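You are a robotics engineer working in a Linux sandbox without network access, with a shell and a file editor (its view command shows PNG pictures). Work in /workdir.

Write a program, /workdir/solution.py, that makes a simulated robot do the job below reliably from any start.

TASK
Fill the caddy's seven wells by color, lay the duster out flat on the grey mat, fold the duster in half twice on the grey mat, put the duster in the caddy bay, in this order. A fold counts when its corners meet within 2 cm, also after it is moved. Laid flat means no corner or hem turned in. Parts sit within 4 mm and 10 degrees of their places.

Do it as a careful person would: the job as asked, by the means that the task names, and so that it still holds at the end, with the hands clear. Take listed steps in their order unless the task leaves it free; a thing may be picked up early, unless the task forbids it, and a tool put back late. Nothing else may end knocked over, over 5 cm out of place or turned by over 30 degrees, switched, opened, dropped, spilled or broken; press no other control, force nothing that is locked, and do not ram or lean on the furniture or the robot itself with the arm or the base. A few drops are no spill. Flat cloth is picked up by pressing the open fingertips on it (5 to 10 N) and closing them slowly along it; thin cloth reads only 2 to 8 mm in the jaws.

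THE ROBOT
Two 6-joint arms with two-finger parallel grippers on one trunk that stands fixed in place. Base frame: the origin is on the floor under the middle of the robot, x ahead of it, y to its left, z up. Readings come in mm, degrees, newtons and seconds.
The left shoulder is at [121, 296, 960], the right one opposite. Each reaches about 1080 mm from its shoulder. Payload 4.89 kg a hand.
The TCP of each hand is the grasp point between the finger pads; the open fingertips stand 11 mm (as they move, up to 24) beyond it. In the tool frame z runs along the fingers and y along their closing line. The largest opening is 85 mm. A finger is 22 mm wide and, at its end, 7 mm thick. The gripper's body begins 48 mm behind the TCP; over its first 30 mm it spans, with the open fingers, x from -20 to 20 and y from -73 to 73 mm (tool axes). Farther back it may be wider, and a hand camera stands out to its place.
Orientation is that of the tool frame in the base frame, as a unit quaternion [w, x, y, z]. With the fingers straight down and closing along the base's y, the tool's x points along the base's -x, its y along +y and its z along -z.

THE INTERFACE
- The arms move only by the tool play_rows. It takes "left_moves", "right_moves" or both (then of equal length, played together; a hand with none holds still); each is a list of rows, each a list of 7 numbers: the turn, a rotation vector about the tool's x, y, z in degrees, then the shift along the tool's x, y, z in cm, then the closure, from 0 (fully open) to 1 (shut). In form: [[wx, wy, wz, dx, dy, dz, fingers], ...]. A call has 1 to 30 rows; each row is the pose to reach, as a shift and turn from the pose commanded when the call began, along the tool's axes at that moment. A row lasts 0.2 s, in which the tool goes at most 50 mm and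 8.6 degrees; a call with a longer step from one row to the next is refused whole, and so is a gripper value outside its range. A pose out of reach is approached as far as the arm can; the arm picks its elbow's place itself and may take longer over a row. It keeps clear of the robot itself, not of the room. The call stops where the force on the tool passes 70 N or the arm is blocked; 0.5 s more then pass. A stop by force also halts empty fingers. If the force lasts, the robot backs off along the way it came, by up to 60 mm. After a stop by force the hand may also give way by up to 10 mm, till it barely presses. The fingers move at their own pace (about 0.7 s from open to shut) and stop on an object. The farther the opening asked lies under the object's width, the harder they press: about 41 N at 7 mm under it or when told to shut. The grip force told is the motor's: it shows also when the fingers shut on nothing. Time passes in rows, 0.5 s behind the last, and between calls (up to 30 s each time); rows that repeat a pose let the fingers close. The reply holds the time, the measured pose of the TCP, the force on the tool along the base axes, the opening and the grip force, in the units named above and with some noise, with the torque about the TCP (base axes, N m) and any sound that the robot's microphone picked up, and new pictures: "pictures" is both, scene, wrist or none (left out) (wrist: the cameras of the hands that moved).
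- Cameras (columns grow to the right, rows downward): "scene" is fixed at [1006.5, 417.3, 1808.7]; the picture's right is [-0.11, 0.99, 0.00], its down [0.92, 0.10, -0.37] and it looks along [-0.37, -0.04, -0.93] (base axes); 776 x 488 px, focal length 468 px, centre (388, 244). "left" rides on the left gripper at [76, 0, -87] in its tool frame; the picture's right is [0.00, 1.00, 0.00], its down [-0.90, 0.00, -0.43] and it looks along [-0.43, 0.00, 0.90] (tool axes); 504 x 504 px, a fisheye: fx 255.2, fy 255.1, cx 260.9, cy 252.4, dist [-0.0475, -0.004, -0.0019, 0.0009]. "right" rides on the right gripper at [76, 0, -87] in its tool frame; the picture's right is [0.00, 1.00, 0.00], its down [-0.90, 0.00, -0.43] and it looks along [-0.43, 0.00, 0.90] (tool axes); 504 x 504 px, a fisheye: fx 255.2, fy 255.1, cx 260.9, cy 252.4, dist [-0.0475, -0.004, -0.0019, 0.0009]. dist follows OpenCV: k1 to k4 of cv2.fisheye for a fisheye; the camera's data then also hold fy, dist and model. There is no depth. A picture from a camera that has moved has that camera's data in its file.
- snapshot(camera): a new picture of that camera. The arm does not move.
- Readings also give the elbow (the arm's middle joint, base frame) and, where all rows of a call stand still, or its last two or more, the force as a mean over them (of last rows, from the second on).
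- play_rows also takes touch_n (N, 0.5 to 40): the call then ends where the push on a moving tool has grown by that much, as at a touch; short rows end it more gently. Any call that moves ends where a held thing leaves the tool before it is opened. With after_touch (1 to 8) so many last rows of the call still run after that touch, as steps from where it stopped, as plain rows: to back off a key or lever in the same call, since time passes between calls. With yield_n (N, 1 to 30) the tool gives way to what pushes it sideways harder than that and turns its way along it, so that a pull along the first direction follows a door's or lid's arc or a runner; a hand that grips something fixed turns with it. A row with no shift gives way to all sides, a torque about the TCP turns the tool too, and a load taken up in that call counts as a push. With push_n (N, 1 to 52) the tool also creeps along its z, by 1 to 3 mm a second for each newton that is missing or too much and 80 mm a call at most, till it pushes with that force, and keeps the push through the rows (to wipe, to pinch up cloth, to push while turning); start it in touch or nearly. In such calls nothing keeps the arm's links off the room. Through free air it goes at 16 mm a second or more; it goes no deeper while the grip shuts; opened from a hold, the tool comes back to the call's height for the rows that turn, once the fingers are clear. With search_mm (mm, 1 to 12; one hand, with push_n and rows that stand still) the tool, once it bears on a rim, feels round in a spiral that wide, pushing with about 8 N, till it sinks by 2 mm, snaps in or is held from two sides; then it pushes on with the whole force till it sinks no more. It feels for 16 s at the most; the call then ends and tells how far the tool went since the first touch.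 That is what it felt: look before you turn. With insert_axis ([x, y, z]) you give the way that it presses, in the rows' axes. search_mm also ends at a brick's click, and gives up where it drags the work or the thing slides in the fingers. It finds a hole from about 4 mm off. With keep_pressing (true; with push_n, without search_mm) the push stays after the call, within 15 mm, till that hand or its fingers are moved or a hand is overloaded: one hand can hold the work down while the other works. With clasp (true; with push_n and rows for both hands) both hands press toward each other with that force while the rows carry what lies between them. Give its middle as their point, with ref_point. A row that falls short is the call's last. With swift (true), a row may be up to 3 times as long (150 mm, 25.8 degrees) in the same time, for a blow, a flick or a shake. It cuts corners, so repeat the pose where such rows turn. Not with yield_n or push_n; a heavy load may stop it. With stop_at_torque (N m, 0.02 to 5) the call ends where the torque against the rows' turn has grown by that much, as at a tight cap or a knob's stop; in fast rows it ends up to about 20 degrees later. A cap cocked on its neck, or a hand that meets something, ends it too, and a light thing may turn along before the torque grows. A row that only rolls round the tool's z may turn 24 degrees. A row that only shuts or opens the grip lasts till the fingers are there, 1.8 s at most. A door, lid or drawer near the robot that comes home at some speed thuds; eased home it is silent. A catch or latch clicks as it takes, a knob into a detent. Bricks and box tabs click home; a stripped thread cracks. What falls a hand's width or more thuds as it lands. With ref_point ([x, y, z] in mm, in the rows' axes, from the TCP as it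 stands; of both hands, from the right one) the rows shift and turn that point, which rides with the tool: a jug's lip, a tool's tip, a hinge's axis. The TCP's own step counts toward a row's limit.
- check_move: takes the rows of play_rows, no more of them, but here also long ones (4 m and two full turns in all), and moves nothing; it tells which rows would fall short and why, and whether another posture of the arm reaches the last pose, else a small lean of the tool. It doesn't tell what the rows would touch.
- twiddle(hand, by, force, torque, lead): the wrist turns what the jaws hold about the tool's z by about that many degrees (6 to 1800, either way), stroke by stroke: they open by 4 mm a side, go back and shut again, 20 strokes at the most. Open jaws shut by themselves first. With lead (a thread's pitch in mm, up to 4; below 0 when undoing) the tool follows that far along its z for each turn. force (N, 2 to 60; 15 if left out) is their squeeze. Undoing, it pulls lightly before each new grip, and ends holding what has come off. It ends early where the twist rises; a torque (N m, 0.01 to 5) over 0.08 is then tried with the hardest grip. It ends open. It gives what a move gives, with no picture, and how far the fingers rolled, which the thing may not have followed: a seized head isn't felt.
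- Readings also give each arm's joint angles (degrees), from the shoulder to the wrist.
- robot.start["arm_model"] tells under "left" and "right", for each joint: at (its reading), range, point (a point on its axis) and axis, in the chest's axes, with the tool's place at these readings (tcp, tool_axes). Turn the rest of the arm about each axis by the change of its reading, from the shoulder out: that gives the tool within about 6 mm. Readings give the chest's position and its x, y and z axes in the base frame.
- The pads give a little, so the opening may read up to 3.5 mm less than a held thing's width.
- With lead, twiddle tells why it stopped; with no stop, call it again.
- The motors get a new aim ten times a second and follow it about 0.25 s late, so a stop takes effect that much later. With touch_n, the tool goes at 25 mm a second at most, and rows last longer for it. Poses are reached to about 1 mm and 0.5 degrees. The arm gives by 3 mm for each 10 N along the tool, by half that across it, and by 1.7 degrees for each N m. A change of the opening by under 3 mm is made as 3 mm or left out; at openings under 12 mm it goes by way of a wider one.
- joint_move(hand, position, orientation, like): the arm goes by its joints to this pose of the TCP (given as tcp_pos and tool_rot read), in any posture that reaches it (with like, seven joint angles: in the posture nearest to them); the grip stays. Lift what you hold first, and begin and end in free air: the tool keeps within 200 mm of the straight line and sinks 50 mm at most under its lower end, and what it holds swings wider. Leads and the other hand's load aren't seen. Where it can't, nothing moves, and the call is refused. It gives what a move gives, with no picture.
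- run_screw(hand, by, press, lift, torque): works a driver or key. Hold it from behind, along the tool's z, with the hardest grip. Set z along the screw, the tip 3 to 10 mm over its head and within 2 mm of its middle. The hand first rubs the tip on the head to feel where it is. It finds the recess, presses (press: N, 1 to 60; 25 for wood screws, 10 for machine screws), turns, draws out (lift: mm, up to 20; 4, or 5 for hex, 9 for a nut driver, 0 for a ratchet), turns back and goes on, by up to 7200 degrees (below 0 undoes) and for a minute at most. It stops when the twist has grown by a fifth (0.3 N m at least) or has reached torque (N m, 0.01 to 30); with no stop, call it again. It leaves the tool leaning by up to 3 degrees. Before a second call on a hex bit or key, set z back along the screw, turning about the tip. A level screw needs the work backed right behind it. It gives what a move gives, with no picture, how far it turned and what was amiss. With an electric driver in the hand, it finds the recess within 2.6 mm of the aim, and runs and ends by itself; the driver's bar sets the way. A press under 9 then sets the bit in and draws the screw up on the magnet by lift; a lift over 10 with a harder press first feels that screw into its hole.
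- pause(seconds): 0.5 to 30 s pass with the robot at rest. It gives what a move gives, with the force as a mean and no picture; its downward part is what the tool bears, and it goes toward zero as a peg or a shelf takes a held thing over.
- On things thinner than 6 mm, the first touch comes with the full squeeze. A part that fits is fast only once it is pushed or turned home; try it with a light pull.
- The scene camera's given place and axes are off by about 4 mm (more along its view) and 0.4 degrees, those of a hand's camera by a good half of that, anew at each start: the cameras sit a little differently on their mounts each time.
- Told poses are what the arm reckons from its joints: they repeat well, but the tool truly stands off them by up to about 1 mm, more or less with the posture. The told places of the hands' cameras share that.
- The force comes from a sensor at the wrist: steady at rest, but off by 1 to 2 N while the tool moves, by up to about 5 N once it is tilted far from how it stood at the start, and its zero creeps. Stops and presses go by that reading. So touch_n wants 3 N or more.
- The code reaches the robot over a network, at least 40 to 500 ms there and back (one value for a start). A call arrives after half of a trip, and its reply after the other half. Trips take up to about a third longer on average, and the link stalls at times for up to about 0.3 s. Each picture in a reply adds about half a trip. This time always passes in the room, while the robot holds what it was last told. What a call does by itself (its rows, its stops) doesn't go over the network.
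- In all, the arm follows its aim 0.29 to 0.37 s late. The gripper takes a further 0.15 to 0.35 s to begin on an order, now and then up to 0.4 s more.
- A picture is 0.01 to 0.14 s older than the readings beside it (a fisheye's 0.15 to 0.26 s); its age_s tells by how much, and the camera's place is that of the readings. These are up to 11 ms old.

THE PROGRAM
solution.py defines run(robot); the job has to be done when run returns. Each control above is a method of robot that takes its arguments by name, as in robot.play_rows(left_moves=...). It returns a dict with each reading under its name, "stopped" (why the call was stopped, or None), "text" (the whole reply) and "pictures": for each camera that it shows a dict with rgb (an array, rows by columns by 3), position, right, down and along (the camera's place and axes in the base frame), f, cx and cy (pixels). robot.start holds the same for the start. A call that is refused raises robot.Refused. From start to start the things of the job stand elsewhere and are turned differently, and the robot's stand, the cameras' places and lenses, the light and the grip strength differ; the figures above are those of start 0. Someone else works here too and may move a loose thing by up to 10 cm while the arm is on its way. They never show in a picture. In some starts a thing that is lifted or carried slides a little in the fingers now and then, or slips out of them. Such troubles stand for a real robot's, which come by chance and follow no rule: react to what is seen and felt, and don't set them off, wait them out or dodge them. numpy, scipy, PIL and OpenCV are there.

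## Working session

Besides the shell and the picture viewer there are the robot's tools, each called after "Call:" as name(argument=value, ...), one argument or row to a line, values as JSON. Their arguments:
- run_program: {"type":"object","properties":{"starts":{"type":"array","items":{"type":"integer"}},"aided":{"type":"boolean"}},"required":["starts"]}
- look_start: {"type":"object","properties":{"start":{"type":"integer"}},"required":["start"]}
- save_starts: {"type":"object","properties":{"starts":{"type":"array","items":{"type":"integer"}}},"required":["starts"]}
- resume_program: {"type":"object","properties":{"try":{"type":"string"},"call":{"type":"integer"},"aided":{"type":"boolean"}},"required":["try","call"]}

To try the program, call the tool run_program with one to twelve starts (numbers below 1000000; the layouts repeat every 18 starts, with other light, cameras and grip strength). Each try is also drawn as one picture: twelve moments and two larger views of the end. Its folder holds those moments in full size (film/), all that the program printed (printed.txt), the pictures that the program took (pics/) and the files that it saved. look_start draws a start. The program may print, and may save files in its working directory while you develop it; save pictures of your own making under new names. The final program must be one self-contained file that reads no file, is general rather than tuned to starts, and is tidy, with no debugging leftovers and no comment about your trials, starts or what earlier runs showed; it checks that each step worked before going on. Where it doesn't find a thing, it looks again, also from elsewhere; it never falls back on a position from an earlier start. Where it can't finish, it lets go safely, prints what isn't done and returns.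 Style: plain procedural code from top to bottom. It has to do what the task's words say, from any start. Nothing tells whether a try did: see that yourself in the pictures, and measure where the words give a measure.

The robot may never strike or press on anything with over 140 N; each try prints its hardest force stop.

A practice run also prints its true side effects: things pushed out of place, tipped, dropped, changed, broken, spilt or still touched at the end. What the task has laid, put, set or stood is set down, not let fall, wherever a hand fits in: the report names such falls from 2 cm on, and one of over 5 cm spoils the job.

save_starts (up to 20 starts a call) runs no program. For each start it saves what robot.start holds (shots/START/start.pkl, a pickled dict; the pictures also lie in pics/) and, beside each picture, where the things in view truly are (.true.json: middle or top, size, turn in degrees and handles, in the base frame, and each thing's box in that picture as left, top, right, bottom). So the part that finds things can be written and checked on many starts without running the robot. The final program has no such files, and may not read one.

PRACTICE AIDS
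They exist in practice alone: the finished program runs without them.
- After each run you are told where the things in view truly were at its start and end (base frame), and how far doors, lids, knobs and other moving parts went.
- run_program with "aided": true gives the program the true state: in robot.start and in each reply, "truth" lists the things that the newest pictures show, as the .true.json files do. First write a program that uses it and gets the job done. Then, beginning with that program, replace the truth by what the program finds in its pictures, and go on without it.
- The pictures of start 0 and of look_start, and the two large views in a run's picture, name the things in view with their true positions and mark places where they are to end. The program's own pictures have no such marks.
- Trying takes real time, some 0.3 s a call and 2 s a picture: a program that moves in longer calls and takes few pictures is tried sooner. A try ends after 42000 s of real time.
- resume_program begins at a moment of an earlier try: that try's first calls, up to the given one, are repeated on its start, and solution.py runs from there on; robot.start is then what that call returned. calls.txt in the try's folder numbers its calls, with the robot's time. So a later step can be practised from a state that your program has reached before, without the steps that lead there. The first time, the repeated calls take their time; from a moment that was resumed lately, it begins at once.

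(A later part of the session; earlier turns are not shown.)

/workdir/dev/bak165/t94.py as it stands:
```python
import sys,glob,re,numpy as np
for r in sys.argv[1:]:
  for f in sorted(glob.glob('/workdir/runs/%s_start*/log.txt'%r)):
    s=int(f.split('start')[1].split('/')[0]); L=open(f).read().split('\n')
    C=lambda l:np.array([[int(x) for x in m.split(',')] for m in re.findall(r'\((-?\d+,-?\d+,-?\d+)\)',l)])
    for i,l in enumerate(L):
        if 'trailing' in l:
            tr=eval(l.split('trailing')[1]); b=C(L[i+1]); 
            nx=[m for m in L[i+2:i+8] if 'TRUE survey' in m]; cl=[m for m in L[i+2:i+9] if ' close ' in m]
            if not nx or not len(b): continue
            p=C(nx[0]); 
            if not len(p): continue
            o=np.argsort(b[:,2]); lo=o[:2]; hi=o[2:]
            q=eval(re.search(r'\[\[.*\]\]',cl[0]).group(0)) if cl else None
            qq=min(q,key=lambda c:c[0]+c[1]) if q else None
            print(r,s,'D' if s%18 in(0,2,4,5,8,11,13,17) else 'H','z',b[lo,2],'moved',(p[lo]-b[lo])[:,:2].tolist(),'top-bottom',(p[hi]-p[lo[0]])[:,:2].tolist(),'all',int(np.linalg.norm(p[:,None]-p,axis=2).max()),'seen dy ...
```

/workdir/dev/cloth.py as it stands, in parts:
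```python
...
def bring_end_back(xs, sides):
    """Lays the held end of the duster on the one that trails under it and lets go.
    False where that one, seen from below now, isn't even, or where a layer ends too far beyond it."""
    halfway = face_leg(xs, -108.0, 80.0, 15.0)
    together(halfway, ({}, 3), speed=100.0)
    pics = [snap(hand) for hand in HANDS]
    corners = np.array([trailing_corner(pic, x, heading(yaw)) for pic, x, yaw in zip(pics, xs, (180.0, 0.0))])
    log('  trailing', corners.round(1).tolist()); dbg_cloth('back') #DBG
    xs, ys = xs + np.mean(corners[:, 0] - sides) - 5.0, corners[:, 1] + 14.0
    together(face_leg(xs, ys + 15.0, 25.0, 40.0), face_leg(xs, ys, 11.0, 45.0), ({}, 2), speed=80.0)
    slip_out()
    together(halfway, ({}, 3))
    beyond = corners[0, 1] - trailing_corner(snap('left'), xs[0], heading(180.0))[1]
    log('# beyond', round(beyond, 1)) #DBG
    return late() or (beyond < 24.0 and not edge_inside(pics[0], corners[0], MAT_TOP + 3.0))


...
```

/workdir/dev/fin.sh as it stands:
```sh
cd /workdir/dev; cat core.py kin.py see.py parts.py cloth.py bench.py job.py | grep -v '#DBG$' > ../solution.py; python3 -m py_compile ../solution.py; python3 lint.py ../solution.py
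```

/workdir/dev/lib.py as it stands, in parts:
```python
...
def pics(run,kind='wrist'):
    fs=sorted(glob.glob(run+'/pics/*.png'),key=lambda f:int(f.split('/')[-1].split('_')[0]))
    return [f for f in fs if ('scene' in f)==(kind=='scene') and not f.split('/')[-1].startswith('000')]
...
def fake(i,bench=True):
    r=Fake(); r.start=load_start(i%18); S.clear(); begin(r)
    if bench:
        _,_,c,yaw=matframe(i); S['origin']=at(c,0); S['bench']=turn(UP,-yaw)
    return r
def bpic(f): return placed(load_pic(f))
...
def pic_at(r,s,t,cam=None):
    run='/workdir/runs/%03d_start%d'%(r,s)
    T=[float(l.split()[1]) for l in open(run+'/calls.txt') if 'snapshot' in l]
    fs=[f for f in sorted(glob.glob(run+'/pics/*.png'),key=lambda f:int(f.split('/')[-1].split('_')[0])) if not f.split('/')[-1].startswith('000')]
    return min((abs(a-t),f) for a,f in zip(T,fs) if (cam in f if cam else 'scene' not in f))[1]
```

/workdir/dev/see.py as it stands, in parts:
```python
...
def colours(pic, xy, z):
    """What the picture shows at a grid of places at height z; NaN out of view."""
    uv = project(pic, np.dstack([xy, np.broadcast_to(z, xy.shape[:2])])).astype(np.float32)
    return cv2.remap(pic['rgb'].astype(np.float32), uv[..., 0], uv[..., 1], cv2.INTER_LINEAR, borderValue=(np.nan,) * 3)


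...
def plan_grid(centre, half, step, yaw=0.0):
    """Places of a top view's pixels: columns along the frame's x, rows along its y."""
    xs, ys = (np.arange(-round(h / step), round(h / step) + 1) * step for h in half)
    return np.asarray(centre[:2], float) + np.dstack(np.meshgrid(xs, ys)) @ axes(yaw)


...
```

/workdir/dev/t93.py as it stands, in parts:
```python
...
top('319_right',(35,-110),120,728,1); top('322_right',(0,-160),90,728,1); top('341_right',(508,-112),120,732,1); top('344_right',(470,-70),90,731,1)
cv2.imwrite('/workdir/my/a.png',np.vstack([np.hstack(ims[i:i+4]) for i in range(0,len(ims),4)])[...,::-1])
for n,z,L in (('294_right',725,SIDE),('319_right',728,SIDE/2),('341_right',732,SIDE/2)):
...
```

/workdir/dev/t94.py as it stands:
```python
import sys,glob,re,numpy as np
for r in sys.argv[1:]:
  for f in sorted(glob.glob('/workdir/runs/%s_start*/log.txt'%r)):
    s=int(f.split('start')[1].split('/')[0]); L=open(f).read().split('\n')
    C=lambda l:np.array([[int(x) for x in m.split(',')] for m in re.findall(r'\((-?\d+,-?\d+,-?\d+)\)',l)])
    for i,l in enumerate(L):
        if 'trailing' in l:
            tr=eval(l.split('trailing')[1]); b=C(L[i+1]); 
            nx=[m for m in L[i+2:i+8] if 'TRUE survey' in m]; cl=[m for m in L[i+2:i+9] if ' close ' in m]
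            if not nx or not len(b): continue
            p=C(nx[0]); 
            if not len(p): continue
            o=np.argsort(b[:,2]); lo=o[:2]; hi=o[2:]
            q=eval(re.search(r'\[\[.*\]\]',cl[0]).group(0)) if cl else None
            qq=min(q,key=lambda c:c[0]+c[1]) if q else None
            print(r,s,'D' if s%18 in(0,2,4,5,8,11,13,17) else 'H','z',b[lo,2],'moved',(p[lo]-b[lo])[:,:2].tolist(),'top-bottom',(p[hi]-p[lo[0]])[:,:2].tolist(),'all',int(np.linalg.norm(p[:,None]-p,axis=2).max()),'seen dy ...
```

Call:
run_program(
  starts=[0,261,270,271,272,273,274,275,276,277,278,279],
  aided=true,
)

```text
start 0: the program ran to its end; ended at 680 s after 353 calls; force stops 0; side effects: none; picture: runs/167_start0/film.png
truly, at the start (base frame, mm): paint pot middle [902.0, 544.0, 746.0], turned -174.0 degrees; paint pot middle [1018.0, 430.0, 746.0], turned 88.0 degrees; paint pot middle [834.0, 450.0, 746.0], turned -53.0 degrees; wax stick middle [976.0, 555.0, 745.0], turned -111.0 degrees; wax stick middle [899.0, 426.0, 745.0], turned 79.0 degrees; wax stick middle [957.0, 597.0, 745.0], turned 116.0 degrees; wax stick middle [907.0, 341.0, 745.0], turned 9.0 degrees; duster middle [750.0, 270.0, 736.0], its own corners [[678.0, 295.0, 721.0], [650.0, 208.0, 721.0], [849.0, 327.0, 722.0], [785.0, 398.0, 722.0]], 35% lying open; grey mat top [582.0, 547.0, 722.0], turned -45.0 degrees; caddy bay top [862.0, 108.0, 726.0], turned -45.0 degrees
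truly, at the end (base frame, mm): paint pot middle [951.0, 294.0, 752.0], turned 167.0 degrees; paint pot middle [999.0, 245.0, 752.0], turned 82.0 degrees; paint pot middle [1047.0, 198.0, 752.0], turned -65.0 degrees; wax stick middle [937.0, 217.0, 751.0], turned 60.0 degrees; wax stick middle [971.0, 182.0, 751.0], turned 90.0 degrees; wax stick middle [1006.0, 147.0, 751.0], turned -8.0 degrees; duster middle [748.0, 267.0, 730.0], its own corners [[676.0, 301.0, 721.0], [654.0, 202.0, 721.0], [854.0, 324.0, 721.0], [786.0, 399.0, 722.0]], 37% lying open; grey mat top [582.0, 547.0, 722.0], turned -45.0 degrees; caddy bay top [862.0, 108.0, 726.0], turned -45.0 degrees; folded work shorts middle [71.0, 1007.0, 744.0], turned -44.0 degrees; folded work shorts middle [63.0, 1006.0, 728.0], turned -46.0 degrees; work shorts middle [310.0, 776.0, 746.0], its own corners (two of the hem, then the upper outer ends) [[384.0, 811.0, 721.0], [265.0, 680.0, 721.0], [314.0, 787.0, 741.0], [342.0, 773.0, 748.0]], the middle of its top edge [389.0, 798.0, 744.0], 21% lying open
Not done: filling the caddy's wells; laying the duster flat, folding it twice and putting it in the bay (1 of the wells are not filled)

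start 261: the program ran to its end; ended at 630 s after 245 calls; force stops 0; side effects: none; picture: runs/167_start261/film.png
truly, at the start (base frame, mm): paint pot middle [837.0, -380.0, 746.0], turned 84.0 degrees; paint pot middle [1025.0, -562.0, 746.0], turned 155.0 degrees; paint pot middle [904.0, -407.0, 746.0], turned 91.0 degrees; wax stick middle [984.0, -450.0, 745.0], turned -4.0 degrees; wax stick middle [886.0, -360.0, 745.0], turned -100.0 degrees; wax stick middle [1026.0, -389.0, 745.0], turned -118.0 degrees; wax stick middle [878.0, -458.0, 745.0], turned -95.0 degrees; duster middle [693.0, -421.0, 735.0], its own corners [[646.0, -349.0, 721.0], [598.0, -427.0, 720.0], [822.0, -448.0, 721.0], [801.0, -345.0, 722.0]], 34% lying open; grey mat top [798.0, -125.0, 722.0], turned -90.0 degrees; caddy bay top [686.0, -633.0, 726.0], turned -90.0 degrees; touch-up caddy middle [748.0, -633.0, 738.0], turned -90.0 degrees
truly, at the end (base frame, mm): paint pot middle [837.0, -381.0, 746.0], turned 84.0 degrees; paint pot middle [1025.0, -562.0, 746.0], turned 155.0 degrees; paint pot middle [904.0, -407.0, 746.0], turned 91.0 degrees; wax stick middle [984.0, -450.0, 745.0], turned -4.0 degrees; wax stick middle [886.0, -360.0, 745.0], turned -100.0 degrees; wax stick middle [1026.0, -389.0, 745.0], turned -118.0 degrees; wax stick middle [878.0, -458.0, 745.0], turned -95.0 degrees; duster middle [688.0, -632.0, 729.0], its own corners [[753.0, -562.0, 727.0], [757.0, -562.0, 728.0], [760.0, -560.0, 734.0], [758.0, -562.0, 727.0]], 25% lying open; grey mat top [798.0, -125.0, 722.0], turned -90.0 degrees; caddy bay top [686.0, -633.0, 726.0], turned -90.0 degrees

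start 270: the program ran to its end; ended at 387 s after 138 calls; force stops 0; side effects: none; picture: runs/167_start270/film.png
truly, at the start (base frame, mm): paint pot middle [902.0, 544.0, 746.0], turned -174.0 degrees; paint pot middle [1018.0, 430.0, 746.0], turned 88.0 degrees; paint pot middle [834.0, 450.0, 746.0], turned -53.0 degrees; wax stick middle [976.0, 555.0, 745.0], turned -111.0 degrees; wax stick middle [899.0, 426.0, 745.0], turned 79.0 degrees; wax stick middle [957.0, 597.0, 745.0], turned 116.0 degrees; wax stick middle [907.0, 341.0, 745.0], turned 9.0 degrees; duster middle [750.0, 270.0, 736.0], its own corners [[678.0, 295.0, 721.0], [650.0, 208.0, 721.0], [849.0, 327.0, 722.0], [785.0, 398.0, 722.0]], 35% lying open; grey mat top [582.0, 547.0, 722.0], turned -45.0 degrees; caddy bay top [862.0, 108.0, 726.0], turned -45.0 degrees; work shorts middle [310.0, 776.0, 746.0], its own corners (two of the hem, then the upper outer ends) [[384.0, 811.0, 721.0], [265.0, 680.0, 721.0], [314.0, 787.0, 741.0], [342.0, 773.0, 748.0]], the middle of its top edge [389.0, 798.0, 744.0], 21% lying open
truly, at the end (base frame, mm): paint pot middle [902.0, 544.0, 746.0], turned -174.0 degrees; paint pot middle [1018.0, 430.0, 746.0], turned 88.0 degrees; paint pot middle [834.0, 450.0, 746.0], turned -53.0 degrees; wax stick middle [976.0, 555.0, 745.0], turned -111.0 degrees; wax stick middle [899.0, 426.0, 745.0], turned 79.0 degrees; wax stick middle [957.0, 597.0, 745.0], turned 116.0 degrees; wax stick middle [907.0, 341.0, 745.0], turned 9.0 degrees; duster middle [861.0, 114.0, 729.0], its own corners [[860.0, 215.0, 732.0], [863.0, 209.0, 727.0], [860.0, 212.0, 728.0], [860.0, 214.0, 729.0]], 25% lying open; grey mat top [582.0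, 547.0, 722.0], turned -45.0 degrees; caddy bay top [862.0, 108.0, 726.0], turned -45.0 degrees; folded work shorts middle [71.0, 1007.0, 744.0], turned -44.0 degrees; folded work shorts middle [63.0, 1006.0, 728.0], turned -46.0 degrees; work shorts middle [310.0, 776.0, 746.0], its own corners (two of the hem, then the upper outer ends) [[384.0, 811.0, 721.0], [265.0, 680.0, 721.0], [314.0, 787.0, 741.0], [342.0, 773.0, 748.0]], the middle of its top edge [389.0, 798.0, 744.0], 21% lying open

start 271: the program ran to its end; ended at 1167 s after 484 calls; force stops 0; side effects: none; picture: runs/167_start271/film.png
truly, at the start (base frame, mm): paint pot middle [1037.0, -258.0, 746.0], turned 143.0 degrees; paint pot middle [923.0, -332.0, 746.0], turned -59.0 degrees; paint pot middle [851.0, -309.0, 746.0], turned 107.0 degrees; wax stick middle [900.0, -214.0, 745.0], turned -147.0 degrees; wax stick middle [949.0, -225.0, 745.0], turned -159.0 degrees; wax stick middle [1001.0, -323.0, 745.0], turned 23.0 degrees; wax stick middle [954.0, -394.0, 745.0], turned -109.0 degrees; duster middle [661.0, -273.0, 737.0], its own corners [[632.0, -238.0, 721.0], [553.0, -273.0, 721.0], [792.0, -291.0, 721.0], [759.0, -190.0, 722.0]], 32% lying open; grey mat top [798.0, 25.0, 722.0], turned -90.0 degrees; caddy bay top [686.0, -483.0, 726.0], turned -90.0 degrees; touch-up caddy middle [748.0, -483.0, 738.0], turned -90.0 degrees
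truly, at the end (base frame, mm): paint pot middle [1037.0, -258.0, 746.0], turned 143.0 degrees; paint pot middle [923.0, -332.0, 746.0], turned -59.0 degrees; paint pot middle [851.0, -309.0, 746.0], turned 107.0 degrees; wax stick middle [900.0, -214.0, 745.0], turned -147.0 degrees; wax stick middle [949.0, -225.0, 745.0], turned -159.0 degrees; wax stick middle [1001.0, -323.0, 745.0], turned 23.0 degrees; wax stick middle [954.0, -394.0, 745.0], turned -109.0 degrees; duster middle [690.0, -486.0, 729.0], its own corners [[763.0, -418.0, 727.0], [761.0, -418.0, 728.0], [753.0, -413.0, 729.0], [751.0, -415.0, 738.0]], 26% lying open; grey mat top [798.0, 25.0, 722.0], turned -90.0 degrees; caddy bay top [686.0, -483.0, 726.0], turned -90.0 degrees; touch-up caddy middle [748.0, -483.0, 738.0], turned -90.0 degrees

start 272: the program ran to its end; ended at 367 s after 138 calls; force stops 0; side effects: none; picture: runs/167_start272/film.png
truly, at the start (base frame, mm): paint pot middle [976.0, 505.0, 746.0], turned -54.0 degrees; paint pot middle [882.0, 413.0, 746.0], turned -129.0 degrees; paint pot middle [1037.0, 422.0, 746.0], turned 6.0 degrees; wax stick middle [801.0, 396.0, 745.0], turned -110.0 degrees; wax stick middle [822.0, 462.0, 745.0], turned 156.0 degrees; wax stick middle [890.0, 506.0, 745.0], turned -163.0 degrees; wax stick middle [864.0, 334.0, 745.0], turned 61.0 degrees; duster middle [702.0, 249.0, 734.0], its own corners [[645.0, 282.0, 721.0], [618.0, 176.0, 721.0], [809.0, 311.0, 722.0], [704.0, 382.0, 722.0]], 36% lying open; grey mat top [582.0, 547.0, 722.0], turned -45.0 degrees; caddy bay top [862.0, 108.0, 726.0], turned -45.0 degrees; work shorts middle [310.0, 776.0, 746.0], its own corners (two of the hem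, then the upper outer ends) [[384.0, 811.0, 721.0], [265.0, 680.0, 721.0], [314.0, 787.0, 741.0], [342.0, 773.0, 748.0]], the middle of its top edge [389.0, 798.0, 744.0], 21% lying open
truly, at the end (base frame, mm): paint pot middle [976.0, 505.0, 746.0], turned -54.0 degrees; paint pot middle [882.0, 413.0, 746.0], turned -129.0 degrees; paint pot middle [1037.0, 422.0, 746.0], turned 6.0 degrees; wax stick middle [801.0, 396.0, 745.0], turned -110.0 degrees; wax stick middle [822.0, 462.0, 745.0], turned 156.0 degrees; wax stick middle [890.0, 506.0, 745.0], turned -163.0 degrees; wax stick middle [864.0, 334.0, 745.0], turned 61.0 degrees; duster middle [865.0, 114.0, 729.0], its own corners [[861.0, 212.0, 728.0], [862.0, 215.0, 734.0], [871.0, 213.0, 727.0], [867.0, 211.0, 727.0]], 26% lying open; grey mat top [582.0, 547.0, 722.0], turned -45.0 degrees; caddy bay top [862.0, 108.0, 726.0], turned -45.0 degrees; folded work shorts middle [71.0, 1007.0, 744.0], turned -44.0 degrees; folded work shorts middle [63.0, 1006.0, 728.0], turned -46.0 degrees; work shorts middle [310.0, 776.0, 746.0], its own corners (two of the hem, then the upper outer ends) [[384.0, 811.0, 721.0], [265.0, 680.0, 721.0], [314.0, 787.0, 741.0], [342.0, 773.0, 748.0]], the middle of its top edge [389.0, 798.0, 744.0], 21% lying open

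start 273: the program ran to its end; ended at 364 s after 135 calls; force stops 0; side effects: none; picture: runs/167_start273/film.png
truly, at the start (base frame, mm): paint pot middle [931.0, -249.0, 746.0], turned -151.0 degrees; paint pot middle [926.0, -325.0, 746.0], turned 73.0 degrees; paint pot middle [1018.0, -252.0, 746.0], turned 13.0 degrees; wax stick middle [869.0, -263.0, 745.0], turned -116.0 degrees; wax stick middle [827.0, -264.0, 745.0], turned -18.0 degrees; wax stick middle [1026.0, -364.0, 745.0], turned 45.0 degrees; wax stick middle [830.0, -346.0, 745.0], turned -105.0 degrees; duster middle [654.0, -272.0, 735.0], its own corners [[638.0, -208.0, 721.0], [557.0, -256.0, 721.0], [773.0, -309.0, 721.0], [727.0, -180.0, 722.0]], 32% lying open; grey mat top [798.0, 25.0, 722.0], turned -90.0 degrees; caddy bay top [686.0, -483.0, 726.0], turned -90.0 degrees; touch-up caddy middle [748.0, -483.0, 738.0], turned -90.0 degrees
truly, at the end (base frame, mm): paint pot middle [931.0, -249.0, 746.0], turned -151.0 degrees; paint pot middle [926.0, -325.0, 746.0], turned 73.0 degrees; paint pot middle [1018.0, -252.0, 746.0], turned 13.0 degrees; wax stick middle [869.0, -263.0, 745.0], turned -116.0 degrees; wax stick middle [827.0, -264.0, 745.0], turned -18.0 degrees; wax stick middle [1026.0, -364.0, 745.0], turned 45.0 degrees; wax stick middle [830.0, -346.0, 745.0], turned -105.0 degrees; duster middle [687.0, -480.0, 729.0], its own corners [[754.0, -411.0, 727.0], [756.0, -410.0, 728.0], [760.0, -408.0, 736.0], [758.0, -413.0, 727.0]], 26% lying open; grey mat top [798.0, 25.0, 722.0], turned -90.0 degrees; caddy bay top [686.0, -483.0, 726.0], turned -90.0 degrees; touch-up caddy middle [748.0, -483.0, 738.0], turned -90.0 degrees

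start 274: the program ran to its end; ended at 339 s after 138 calls; force stops 0; side effects: none; picture: runs/167_start274/film.png
truly, at the start (base frame, mm): paint pot middle [943.0, 477.0, 746.0], turned 171.0 degrees; paint pot middle [767.0, 414.0, 746.0], turned -110.0 degrees; paint pot middle [876.0, 512.0, 746.0], turned -42.0 degrees; wax stick middle [897.0, 418.0, 745.0], turned -79.0 degrees; wax stick middle [1024.0, 444.0, 745.0], turned -57.0 degrees; wax stick middle [818.0, 451.0, 745.0], turned 143.0 degrees; wax stick middle [993.0, 343.0, 745.0], turned 149.0 degrees; duster middle [702.0, 254.0, 734.0], its own corners [[618.0, 275.0, 721.0], [609.0, 188.0, 721.0], [796.0, 315.0, 721.0], [699.0, 381.0, 728.0]], 37% lying open; grey mat top [582.0, 547.0, 722.0], turned -45.0 degrees; caddy bay top [862.0, 108.0, 726.0], turned -45.0 degrees
truly, at the end (base frame, mm): paint pot middle [943.0, 477.0, 746.0], turned 171.0 degrees; paint pot middle [767.0, 414.0, 746.0], turned -110.0 degrees; paint pot middle [876.0, 512.0, 746.0], turned -42.0 degrees; wax stick middle [897.0, 418.0, 745.0], turned -79.0 degrees; wax stick middle [1024.0, 444.0, 745.0], turned -57.0 degrees; wax stick middle [818.0, 451.0, 745.0], turned 143.0 degrees; wax stick middle [993.0, 343.0, 745.0], turned 149.0 degrees; duster middle [867.0, 109.0, 729.0], its own corners [[867.0, 210.0, 728.0], [867.0, 211.0, 731.0], [871.0, 208.0, 727.0], [865.0, 206.0, 727.0]], 25% lying open; grey mat top [582.0, 547.0, 722.0], turned -45.0 degrees; caddy bay top [862.0, 108.0, 726.0], turned -45.0 degrees; folded work shorts middle [71.0, 1007.0, 744.0], turned -44.0 degrees; folded work shorts middle [63.0, 1006.0, 728.0], turned -46.0 degrees; work shorts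 middle [310.0, 776.0, 746.0], its own corners (two of the hem, then the upper outer ends) [[384.0, 811.0, 721.0], [265.0, 680.0, 721.0], [314.0, 787.0, 741.0], [342.0, 773.0, 748.0]], the middle of its top edge [389.0, 799.0, 744.0], 21% lying open

start 275: the program ran to its end; ended at 1701 s after 646 calls; force stops 0; side effects: none; picture: runs/167_start275/film.png
truly, at the start (base frame, mm): paint pot middle [936.0, 420.0, 746.0], turned 73.0 degrees; paint pot middle [863.0, 345.0, 746.0], turned -86.0 degrees; paint pot middle [847.0, 467.0, 746.0], turned -79.0 degrees; wax stick middle [1041.0, 483.0, 745.0], turned 9.0 degrees; wax stick middle [928.0, 497.0, 745.0], turned 20.0 degrees; wax stick middle [898.0, 585.0, 745.0], turned -138.0 degrees; wax stick middle [793.0, 375.0, 745.0], turned -44.0 degrees; duster middle [707.0, 240.0, 736.0], its own corners [[630.0, 251.0, 721.0], [630.0, 160.0, 721.0], [795.0, 314.0, 721.0], [693.0, 366.0, 722.0]], 36% lying open; grey mat top [582.0, 547.0, 722.0], turned -45.0 degrees; caddy bay top [862.0, 108.0, 726.0], turned -45.0 degrees; work shorts middle [310.0, 776.0, 746.0], its own corners (two of the hem, then the upper outer ends) [[384.0, 811.0, 721.0], [265.0, 680.0, 721.0], [314.0, 787.0, 741.0], [342.0, 773.0, 748.0]], the middle of its top edge [389.0, 798.0, 744.0], 21% lying open
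truly, at the end (base frame, mm): paint pot middle [936.0, 420.0, 746.0], turned 73.0 degrees; paint pot middle [863.0, 345.0, 746.0], turned -86.0 degrees; paint pot middle [847.0, 467.0, 746.0], turned -79.0 degrees; wax stick middle [1041.0, 483.0, 745.0], turned 9.0 degrees; wax stick middle [928.0, 497.0, 745.0], turned 20.0 degrees; wax stick middle [898.0, 585.0, 745.0], turned -138.0 degrees; wax stick middle [793.0, 375.0, 745.0], turned -44.0 degrees; duster middle [576.0, 523.0, 725.0], its own corners [[776.0, 547.0, 736.0], [536.0, 719.0, 724.0], [373.0, 507.0, 723.0], [597.0, 347.0, 729.0]], 92% lying open; grey mat top [582.0, 547.0, 722.0], turned -45.0 degrees; caddy bay top [862.0, 108.0, 726.0], turned -45.0 degrees; folded work shorts middle [71.0, 1007.0, 744.0], turned -44.0 degrees; folded work shorts middle [63.0, 1006.0, 728.0], turned -46.0 degrees; work shorts middle [310.0, 776.0, 746.0], its own corners (two of the hem, then the upper outer ends) [[384.0, 811.0, 721.0], [265.0, 680.0, 721.0], [314.0, 787.0, 741.0], [342.0, 773.0, 748.0]], the middle of its top edge [389.0, 798.0, 744.0], 21% lying open
Not done: laying the duster flat, folding it twice and putting it in the bay (the duster does not lie flat)

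start 276: the program ran to its end; ended at 723 s after 273 calls; force stops 0; side effects: none; picture: runs/167_start276/film.png
truly, at the start (base frame, mm): paint pot middle [918.0, -287.0, 746.0], turned 0.0 degrees; paint pot middle [859.0, -245.0, 746.0], turned -91.0 degrees; paint pot middle [976.0, -399.0, 746.0], turned 124.0 degrees; wax stick middle [851.0, -353.0, 745.0], turned -121.0 degrees; wax stick middle [915.0, -385.0, 745.0], turned 36.0 degrees; wax stick middle [990.0, -343.0, 745.0], turned 77.0 degrees; wax stick middle [832.0, -303.0, 745.0], turned -73.0 degrees; duster middle [671.0, -317.0, 735.0], its own corners [[634.0, -251.0, 721.0], [564.0, -301.0, 721.0], [776.0, -351.0, 721.0], [789.0, -227.0, 722.0]], 37% lying open; grey mat top [798.0, -25.0, 722.0], turned -90.0 degrees; caddy bay top [686.0, -533.0, 726.0], turned -90.0 degrees; touch-up caddy middle [748.0, -533.0, 738.0], turned -90.0 degrees
truly, at the end (base frame, mm): paint pot middle [918.0, -287.0, 746.0], turned 0.0 degrees; paint pot middle [859.0, -245.0, 746.0], turned -91.0 degrees; paint pot middle [976.0, -399.0, 746.0], turned 124.0 degrees; wax stick middle [851.0, -353.0, 745.0], turned -121.0 degrees; wax stick middle [915.0, -385.0, 745.0], turned 36.0 degrees; wax stick middle [990.0, -343.0, 745.0], turned 77.0 degrees; wax stick middle [832.0, -303.0, 745.0], turned -73.0 degrees; duster middle [685.0, -539.0, 729.0], its own corners [[754.0, -467.0, 727.0], [746.0, -462.0, 728.0], [752.0, -461.0, 730.0], [744.0, -465.0, 730.0]], 26% lying open; grey mat top [798.0, -25.0, 722.0], turned -90.0 degrees; caddy bay top [686.0, -533.0, 726.0], turned -90.0 degrees

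start 277: the program ran to its end; ended at 716 s after 274 calls; force stops 0; side effects: none; picture: runs/167_start277/film.png
truly, at the start (base frame, mm): paint pot middle [1065.0, -390.0, 746.0], turned -119.0 degrees; paint pot middle [873.0, -339.0, 746.0], turned -111.0 degrees; paint pot middle [923.0, -250.0, 746.0], turned -110.0 degrees; wax stick middle [969.0, -360.0, 745.0], turned -23.0 degrees; wax stick middle [861.0, -268.0, 745.0], turned -41.0 degrees; wax stick middle [997.0, -274.0, 745.0], turned -60.0 degrees; wax stick middle [943.0, -404.0, 745.0], turned -60.0 degrees; duster middle [674.0, -317.0, 735.0], its own corners [[637.0, -254.0, 721.0], [563.0, -313.0, 721.0], [805.0, -355.0, 721.0], [771.0, -225.0, 726.0]], 34% lying open; grey mat top [798.0, -25.0, 722.0], turned -90.0 degrees; caddy bay top [686.0, -533.0, 726.0], turned -90.0 degrees; work shorts middle [768.0, 329.0, 746.0], its own corners (two of the hem, then the upper outer ends) [[845.0, 302.0, 721.0], [668.0, 293.0, 721.0], [779.0, 334.0, 741.0], [789.0, 304.0, 748.0]], the middle of its top edge [840.0, 289.0, 744.0], 21% lying open; touch-up caddy middle [748.0, -533.0, 738.0], turned -90.0 degrees
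truly, at the end (base frame, mm): paint pot middle [1065.0, -390.0, 746.0], turned -119.0 degrees; paint pot middle [873.0, -339.0, 746.0], turned -111.0 degrees; paint pot middle [923.0, -250.0, 746.0], turned -110.0 degrees; wax stick middle [969.0, -360.0, 745.0], turned -23.0 degrees; wax stick middle [861.0, -268.0, 745.0], turned -41.0 degrees; wax stick middle [997.0, -274.0, 745.0], turned -60.0 degrees; wax stick middle [943.0, -404.0, 745.0], turned -60.0 degrees; duster middle [688.0, -530.0, 729.0], its own corners [[763.0, -465.0, 728.0], [756.0, -460.0, 740.0], [758.0, -462.0, 729.0], [759.0, -463.0, 728.0]], 25% lying open; grey mat top [798.0, -25.0, 722.0], turned -90.0 degrees; caddy bay top [686.0, -533.0, 726.0], turned -90.0 degrees; touch-up caddy middle [748.0, -533.0, 738.0], turned -90.0 degrees

start 278: the program ran to its end; ended at 613 s after 235 calls; force stops 0; side effects: none; picture: runs/167_start278/film.png
truly, at the start (base frame, mm): paint pot middle [954.0, 484.0, 746.0], turned 107.0 degrees; paint pot middle [877.0, 432.0, 746.0], turned 144.0 degrees; paint pot middle [829.0, 476.0, 746.0], turned -65.0 degrees; wax stick middle [841.0, 364.0, 745.0], turned 125.0 degrees; wax stick middle [800.0, 432.0, 745.0], turned -42.0 degrees; wax stick middle [1023.0, 472.0, 745.0], turned 164.0 degrees; wax stick middle [812.0, 393.0, 745.0], turned -44.0 degrees; duster middle [708.0, 234.0, 736.0], its own corners [[627.0, 238.0, 721.0], [631.0, 159.0, 721.0], [794.0, 302.0, 721.0], [736.0, 354.0, 722.0]], 32% lying open; grey mat top [582.0, 547.0, 722.0], turned -45.0 degrees; caddy bay top [862.0, 108.0, 726.0], turned -45.0 degrees; work shorts middle [310.0, 776.0, 746.0], its own corners (two of the hem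, then the upper outer ends) [[384.0, 811.0, 721.0], [265.0, 680.0, 721.0], [314.0, 787.0, 741.0], [342.0, 773.0, 748.0]], the middle of its top edge [389.0, 798.0, 744.0], 21% lying open
truly, at the end (base frame, mm): paint pot middle [954.0, 484.0, 746.0], turned 107.0 degrees; paint pot middle [877.0, 432.0, 746.0], turned 144.0 degrees; paint pot middle [829.0, 476.0, 746.0], turned -65.0 degrees; wax stick middle [841.0, 364.0, 745.0], turned 125.0 degrees; wax stick middle [800.0, 432.0, 745.0], turned -42.0 degrees; wax stick middle [1023.0, 472.0, 745.0], turned 164.0 degrees; wax stick middle [812.0, 393.0, 745.0], turned -44.0 degrees; duster middle [864.0, 114.0, 729.0], its own corners [[865.0, 211.0, 729.0], [864.0, 213.0, 729.0], [868.0, 212.0, 727.0], [859.0, 210.0, 727.0]], 26% lying open; grey mat top [582.0, 547.0, 722.0], turned -45.0 degrees; caddy bay top [862.0, 108.0, 726.0], turned -45.0 degrees; folded work shorts middle [71.0, 1007.0, 744.0], turned -44.0 degrees; folded work shorts middle [63.0, 1006.0, 728.0], turned -46.0 degrees; work shorts middle [310.0, 776.0, 746.0], its own corners (two of the hem, then the upper outer ends) [[384.0, 811.0, 721.0], [265.0, 680.0, 721.0], [314.0, 787.0, 741.0], [342.0, 773.0, 748.0]], the middle of its top edge [389.0, 798.0, 744.0], 21% lying open

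start 279: the program ran to its end; ended at 594 s after 234 calls; force stops 0; side effects: none; picture: runs/167_start279/film.png
truly, at the start (base frame, mm): paint pot middle [837.0, -380.0, 746.0], turned 84.0 degrees; paint pot middle [1025.0, -562.0, 746.0], turned 155.0 degrees; paint pot middle [904.0, -407.0, 746.0], turned 91.0 degrees; wax stick middle [984.0, -450.0, 745.0], turned -4.0 degrees; wax stick middle [886.0, -360.0, 745.0], turned -100.0 degrees; wax stick middle [1026.0, -389.0, 745.0], turned -118.0 degrees; wax stick middle [878.0, -458.0, 745.0], turned -95.0 degrees; duster middle [693.0, -421.0, 735.0], its own corners [[646.0, -349.0, 721.0], [598.0, -427.0, 720.0], [822.0, -448.0, 721.0], [801.0, -345.0, 722.0]], 34% lying open; grey mat top [798.0, -125.0, 722.0], turned -90.0 degrees; caddy bay top [686.0, -633.0, 726.0], turned -90.0 degrees
truly, at the end (base frame, mm): paint pot middle [838.0, -381.0, 746.0], turned 84.0 degrees; paint pot middle [1025.0, -562.0, 746.0], turned 155.0 degrees; paint pot middle [904.0, -407.0, 746.0], turned 91.0 degrees; wax stick middle [984.0, -450.0, 745.0], turned -4.0 degrees; wax stick middle [886.0, -360.0, 745.0], turned -100.0 degrees; wax stick middle [1026.0, -389.0, 745.0], turned -118.0 degrees; wax stick middle [878.0, -458.0, 745.0], turned -95.0 degrees; duster middle [690.0, -634.0, 729.0], its own corners [[763.0, -568.0, 727.0], [760.0, -567.0, 730.0], [759.0, -561.0, 732.0], [759.0, -562.0, 737.0]], 26% lying open; grey mat top [798.0, -125.0, 722.0], turned -90.0 degrees; caddy bay top [686.0, -633.0, 726.0], turned -90.0 degrees
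```

```bash
cd /workdir/dev; grep -vE "colour|seen-true| well |peck" ../runs/167_start0/log.txt | cut -c1-230 | sed -n 22,50p; W=1300 python3 st.py 167 | tail -11; python3 t94.py 167 > /tmp/a.txt; grep -h "beyond" ../runs/167_start2*/log.txt | awk '{print $4}' | paste /tmp/a.txt -
```

```text
 106  plan 0 [ 0.1 24.   6.  35. ]
 111  close [226.27 225.54] 19.1 1.0
 130  plan 5 [ 10.5 108.   78.   43. ]
 139  close [224.54 303.61] 9.0 0.9
 159  plan 1 [ 0.6 12.   6.  35. ]
 171  close [387.68 225.26] 18.8 0.94
 192 survey 91 [(3, '|', [299, -64], -0.31, -0.02)]
 192  plan 3 [ 0.5  6.   6.  35. ]
 199  close [303.34 -69.24] 8.9 0.13
 199  lying 0.49 [285.92 -85.23] 102.5
 199  lying 0.31 [283.92 -47.23] 82.5
 199  lying 0.29 [306.92 -83.23] 110.0
 202 survey 77 [(3, '_', [503, 299], -0.42, 0)]
 202  plan 3 [158.7  42.    0.   43. ]
 209 SHORT [475.7 281.2 845.9] [1.0, 1.8, -0.3]  ['each, approached as far as the arm can: row 9 (row 9: joint 3 at its end (1 is at the shoulder); short by 29.0 mm and 2.0 degrees)']
 210  close [495.03 305.01] 10.5 0.4
 210  lying 1.0 [507.92 301.77] 147.5
 210  lying grip [185.1 270.    0.   42.   50. ]
 212 SHORT [475.9 280.8 843.1] [1.3, 1.8, -0.9]  ['reach, approached as far as the arm can: row 4 (row 4: joint 3 at its end (1 is at the shoulder); short by 3.0 mm and 4.0 degrees)']
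 213 SHORT [477.  280.8 840.7] [1.3, 1.7, 0.0]  ['reach, approached as far as the arm can: row 1 (row 1: joint 3 at its end (1 is at the shoulder); short by 6.0 mm and 3.0 degrees)']
 216 SHORT [476.5 279.4 833.2] [0.9, 1.7, -0.5]  ['ch, approached as far as the arm can: row 4 (row 4: joint 3, 6 at its end (1 is at the shoulder); short by 2.0 mm and 3.0 degrees)']
 220 SHORT [474.7 280.9 843. ] [1.0, 1.9, -0.8]  ['h, approached as far as the arm can: row 1 (row 1: joint 3, 6 at its end (1 is at the shoulder); short by 10.0 mm and 3.0 degrees)']
 220 LOST 3 [474.71 280.9  843.  ] 63.6
 220   parts [(39, [434, 81, 752], 0), (39, [502, 80, 752], 0), (39, [570, 81, 752], 0), (19, [507, 301, 730], 90), (19, [478, 17, 751], 0), (19, [527, 16, 751], 0), (19, [577, 16, 751], 0)]
 224 sight_caddy 0.62 [501.86  39.67] 0.0
 227 survey 97 []
 234 survey 74 []
 241 survey 64 [(3, '_', [504, 298], -0.25, -0.24)]
 241  plan 3 [158.7  42.    0.   43. ]
261 H # bench [-0.1 -1.4] 0.45 34 d 64 L2.5 63 L5.4 SHORT 98(6) L4.9 96(9) #i9 96(5) #b6 F 51/p31 L1.2 SHORT 98(8) #b5 F 52/p16 #e6.0 # over [22. 24.] # faces [2.0, 2.0] 2.8 # beyond 7.5 #e6.5 26/a13 #e5.9 P26/a13 # fold seen -1.5 21.5 s2.8>2.8 B25/a10 # bay [156. 158. 159. 156.] [-79.68 -79.98] [80.3 81.45] #e6.8 #DONE
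270 D # bench [-0.1 0.9] -0.09 35 d 76 L2.6 98(6) #b5 F 50/p5 #e6.3 # over [18. 20.] SHORT # faces [1.9, 1.9] 2.8 # beyond 7.5 #e7.9 27/a11 #e6.0 P27/a11 # fold seen -1.5 21.5 s4.8>4.5 B25/a8 # bay [154. 158. 154. 149.] [-80.34 -78.47] [76.66 79.17] #e7.1 #DONE
271 H # bench [0.8 0.9] -0.39 32 d 78 L2.4 96(5) #b5 F 52/p36 #e5.2 # over [25. 19.] # faces [2.1, 2.3] 2.8 # beyond 13.0 #e18.9 28/a36 d 40/p36 # rope 303 d 36/p34 # rope 277 d 41 # rope 356 # stretch SHORT 51 L5.7 54 L4.6 100(7) #b4 F 49/p14 #e5.7 # over [19. 20.] # faces [2.1, 2.1] 2.8 # beyond 5.0 #e7.4 26/a10 #e6.7 P26/a10 # fold seen -1.0 21.5 s2.3>1.3 26/a13 #e11.6 26/a13 d 53 # rope 379 # stretch SHORT 48 L5.7 SHORT 68 L3.3 SHORT 92(14) L2.1 99(12) #i12 99(5) #b4 F 50/p22 #e6.2 # over [23. 23.] # faces [2.3, 2.3] 2.8 # beyond 10.5 #e6.2 27/a12 #e6.9 P27/a12 # fold seen -1.0 21.5 s2.7>2.7 B26/a16 # bay [162. 157. 162. 155.] [-79.65 -82.56] [83.27 84.03] #e6.1 #DONE
272 D # bench [-1.4 -0.9] 0.19 36 d 74 L3.0 99(7) #b7 F 52/p15 #e7.9 # over [24. 21.] SHORT # faces [2.3, 2.7] 2.8 # beyond 12.5 #e7.6 26/a12 #e5.6 P26/a12 # fold seen -1.0 21.5 s3.4>3.4 B26/a11 # bay [159. 163. 160. 155.] [-83.7 -78.86] [80.77 84.93] #e5.8 #DONE
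273 H # bench [ 1.7 -0.5] 0.33 32 d 73 L2.4 99(5) #b4 F 52/p15 #e6.3 # over [23. 21.] # faces [1.9, 1.9] 2.8 # beyond 8.5 #e5.6 26/a13 #e6.8 P26/a13 # fold seen 1.0 21.5 s6.8>2.9 B26/a11 # bay [158. 158. 154. 152.] [-81.3 -79.7] [77.63 80.3 ] #e7.7 #DONE
274 D # bench [-0.8 1.6] -0.25 37 d 75 L2.8 99(4) #b1 F 52/p17 #e7.2 # over [24. 22.] SHORT # faces [1.9, 1.9] 2.8 # beyond 4.5 #e6.1 26/a10 #e6.2 P26/a10 # fold seen -0.5 21.5 s2.9>2.9 B25/a6 # bay [157. 154. 156. 155.] [-79.88 -77.91] [80.87 82.07] #e6.1 #DONE
275 D # bench [-0.4 -1. ] 0.45 36 d 80 L5.3 SHORT 83 L4.5 87 L5.9 SHORT 86 L20.1n 89(23) L20.1n 89 L8.0 SHORT 90(19) L5.6 98(13) #i10 #i13 98(13) L4.9 96(19) #i14 #i19 #i8 94(20) L6.5 98(16) #i16 97(9) L5.7 99(13) #i13 100(7) #b5 F 52/p11 #e6.2 # over [13. 23.] 52/p11 L3.4n SHORT 88 L6.5 SHORT 96(10) #i10 98(7) #b9 F 49/p28 #e6.7 # over [22. 24.] SHORT SHORT # faces [2.4, 2.8] 2.8 # beyond 43.0 25/a23 d 38 # rope 339 # stretch SHORT 33 d 42 # rope 328 d 28 # rope 320 d 39 # rope 341 # stretch SHORT 37 L5.8 TROUBLE
276 H # bench [0.3 0.7] -0.23 37 d SHORT 71 L2.2 97(5) #b7 F 52/p35 #e5.7 # over [18. 20.] # faces [2.9, 2.3] 2.8 # beyond 9.5 #e26.3 28/a36 d 46 # rope 372 # stretch SHORT 50 L5.2 96(7) L2.7 99(4) #b4 F 49/p7 #e5.9 # over [19. 18.] # faces [2.0, 2.0] 2.8 # beyond 1.0 #e6.3 27/a14 #e6.2 P27/a14 # fold seen 0.5 21.5 s3.6>3.2 B26/a10 # bay [151. 155. 159. 153.] [-77.43 -86.8 ] [86.53 79.42] #e7.5 #DONE
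277 H # bench [-0.9 -0.4] 0.17 34 d 51 L6.7 SHORT 36 L6.5 73 L1.7 95(16) #i8 #i16 97(8) L4.8 98(4) #b24 98 L3.9 100(5) #b3 F 51/p20 #e7.1 # over [24. 22.] # faces [2.4, 2.0] 2.8 # beyond 9.0 #e6.5 26/a10 #e7.2 P26/a10 # fold seen -1.5 21.5 s3.6>3.2 B25/a14 # bay [158. 157. 155. 155.] [-81.56 -79.5 ] [79.3 80.73] #e6.3 #DONE
278 D # bench [-1.6 1.3] -0.41 32 d 62 L5.9n SHORT 86 L5.6 99(13) #i13 99(8) L4.4 SHORT 97(6) L5.7 100(6) #b6 F 51/p6 #e7.0 # over [19. 20.] SHORT # faces [2.4, 2.0] 2.8 # beyond 3.5 #e6.8 26/a11 #e6.4 P26/a11 # fold seen -3.0 21.5 s3.2>2.8 B26/a9 # bay [157. 159. 160. 154.] [-85.08 -76.05] [77.55 85.94] #e6.8 #DONE
279 H # bench [1.2 0.4] -0.14 34 d 55 L4.5 54 L6.3 81 L2.1 96(6) #b4 F 49/p10 L0.9 SHORT 96(4) #b2 F 51/p12 #e5.8 # over [23. 22.] # faces [2.1, 2.3] 2.8 # beyond 14.0 #e6.3 27/a15 #e6.3 P27/a15 # fold seen 1.0 21.5 s2.8>2.8 B26/a12 # bay [160. 158. 157. 155.] [-80.6 -80.54] [80.66 81.72] #e6.1 #DONE
167 261 H z [3 5] moved [[0, 0], [0, 0]] top-bottom [[3, -7], [-1, -9]] all 13 seen dy 0	7.5
167 270 D z [2 4] moved [[0, 0], [-1, -1]] top-bottom [[1, -9], [-1, -8]] all 11 seen dy -8	7.5
167 271 H z [4 5] moved [[0, 0], [0, 0]] top-bottom [[-20, 7], [-20, -2]] all 36 seen dy None	13.0
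167 271 H z [1 3] moved [[0, 0], [0, -1]] top-bottom [[8, 0], [-2, -1]] all 10 seen dy -1	5.0
167 271 H z [1 3] moved [[0, 0], [-1, -1]] top-bottom [[4, -5], [6, -9]] all 12 seen dy -4	10.5
167 272 D z [1 2] moved [[0, 0], [-1, -1]] top-bottom [[-1, -11], [6, -12]] all 13 seen dy -6	12.5
167 273 H z [2 4] moved [[0, -1], [0, -1]] top-bottom [[4, -10], [-3, -10]] all 13 seen dy -4	8.5
167 274 D z [1 3] moved [[0, 0], [-1, -1]] top-bottom [[-1, -7], [-3, -7]] all 10 seen dy -1	4.5
167 275 D z [1 2] moved [[0, 0], [-2, -2]] top-bottom [[-2, 12], [6, 1]] all 23 seen dy None	43.0
167 276 H z [1 1] moved [[0, 0], [-1, -1]] top-bottom [[5, -3], [4, -11]] all 36 seen dy None	9.5
167 276 H z [1 4] moved [[0, 0], [0, -2]] top-bottom [[-6, -2], [-7, -2]] all 14 seen dy 4	1.0
167 277 H z [1 2] moved [[0, 0], [0, -1]] top-bottom [[0, -6], [-1, -6]] all 10 seen dy -1	9.0
167 278 D z [1 1] moved [[1, -4], [0, 0]] top-bottom [[-7, 5], [-11, 2]] all 11 seen dy 1	3.5
167 279 H z [1 8] moved [[0, 0], [0, -3]] top-bottom [[-3, -10], [0, -14]] all 15 seen dy -4	14.0
```

```bash
cd /workdir/dev; sed -i 's/beyond < 24.0/beyond < 20.0/' cloth.py; sh fin.sh; cat > t97.py <<'E'
import sys
from lib import *
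r,s,t0,t1=map(int,sys.argv[1:5]); fake(s); run='/workdir/runs/%03d_start%d'%(r,s); ims=[]; size=215
T=[float(l.split()[1]) for l in open(run+'/calls.txt') if 'snapshot' in l]
fs=[f for f in sorted(glob.glob(run+'/pics/*.png'),key=lambda f:int(f.split('/')[-1].split('_')[0])) if not f.split('/')[-1].startswith('000')]
for t,f in [(t,f) for t,f in zip(T,fs) if t0<=t<=t1 and 'scene' in f]:
    im=np.nan_to_num(colours(bpic(f),plan_grid((30,-30),(270,270),2.)[::-1],724.)).astype(np.uint8)
    im=cv2.resize(im,(size,size),interpolation=cv2.INTER_AREA); cv2.putText(im,'%d'%t,(2,12),0,0.45,(255,0,255),1); ims.append(im)
n=8; ims+=[ims[0]*0]*(-len(ims)%n)
cv2.imwrite('/workdir/my/a.png',np.vstack([np.hstack(ims[i:i+n]) for i in range(0,len(ims),n)])[...,::-1])
E
python3 t97.py 167 275 30 1750; grep -E "gathered|taut|LOST|lay |trailing|beyond|TRUE back" ../runs/167_start275/log.txt | cut -c1-110 | head -60
```

```text
unused []
arity play 134
arity play 1073
1778 lines, longest 145
  60   gathered [(7.3, 6.0)] 
  77 lay 5.3 [ 194. -129.] [108.  86.] [-1. -0.] True
 105   gathered [(6.5, 2.0), (7.4, 5.2)] 
 113   taut 204.0 2.0 2.0
 133 lay 4.5 [ 183. -113.] [120. 153.] [-1. -0.] True
 160   gathered [(7.6, 4.8), (8.6, 4.1)] 
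 169   taut 261.0 2.0 2.4
 217 lay 5.9 [153. -79.] [ 67. 142.] [-1. -0.] True
 244   gathered [(9.3, 2.0), (9.1, 4.8)] 
 253   taut 209.0 2.0 2.0
 273 lay 20.1 [-111.  123.] [ -86. -167.] [-1. -0.] False
 300   gathered [(7.1, 3.2), (10.0, 2.4)] 
 310   taut 262.0 2.0 1.5
 328 lay 20.1 [-121.   99.] [ -46. -191.] [-1. -0.] False
 355   gathered [(7.3, 0.0), (7.3, 0.0)] 
 370 lay 8.0 [ 204. -138.] [128. 135.] [-1. -0.] True
 395   gathered [(6.3, 3.2), (8.2, 2.0)] 
 404   taut 254.0 2.0 2.0
 453 lay 5.6 [153. -89.] [ 63. 172.] [-1. -0.] True
 479   gathered [(8.9, 2.4), (6.8, 2.4)] 
 488   taut 259.0 2.4 2.0
 586 lay 4.9 [ 168. -173.] [127. 112.] [-1. -0.] True
 611   gathered [(6.9, 4.1), (8.0, 2.0)] 
 619   taut 262.0 2.0 2.0
 743 lay 6.5 [101. -85.] [  8. 190.] [-1. -0.] True
 770   gathered [(7.9, 4.3), (8.4, 2.0)] 
 779   taut 259.0 2.0 2.0
 856 lay 5.7 [ 204. -107.] [117. 180.] [-1. -0.] True
 882   gathered [(6.5, 4.3), (7.3, 2.0)] 
 890   taut 263.0 2.0 2.0
1003   gathered [(7.5, 2.4), (7.8, 3.2)] 
1045 lay 3.4 [56. 14.] [  71. -274.] [-1. -0.] False
1068   gathered [(6.3, 4.3), (6.3, 4.1)] 
1077   taut 244.0 2.0 2.0
1097 lay 6.5 [ 163. -163.] [142. 125.] [-1. -0.] True
1130   gathered [(7.1, 3.6), (6.8, 6.0)] 
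1139   taut 254.0 2.0 2.0
1248   gathered [(8.0, 4.3), (7.3, 5.2)] 
1321   trailing [[64.5, -138.0], [214.0, -175.0]]
1321 TRUE back (53,-114,102) (47,-112,97) (71,-181,1) (77,-176,2) top 102.0 open 0.26 pairs 7 all 122 w 2.4 2.
1330 # beyond 43.0
1360   gathered [(8.0, 11.2)] 
1411   gathered [(28.6, 2.0), (7.3, 4.1)] 
1423   taut 364.0 2.0 2.8
1457   gathered [(8.6, 2.8)] 
1500   gathered [(8.3, 7.6)] 
1541   gathered [(8.9, 2.4)] 
1589   gathered [(2.9, 2.4), (6.8, 2.8)] 
1597   taut 322.0 2.4 2.4
1615 lay 5.8 [ 81. -93.] [-103.   25.] [-1. -0.] True
1640   gathered [(32.1, 2.0), (7.5, 6.0)] 
1652   taut 261.0 2.0 1.5
```

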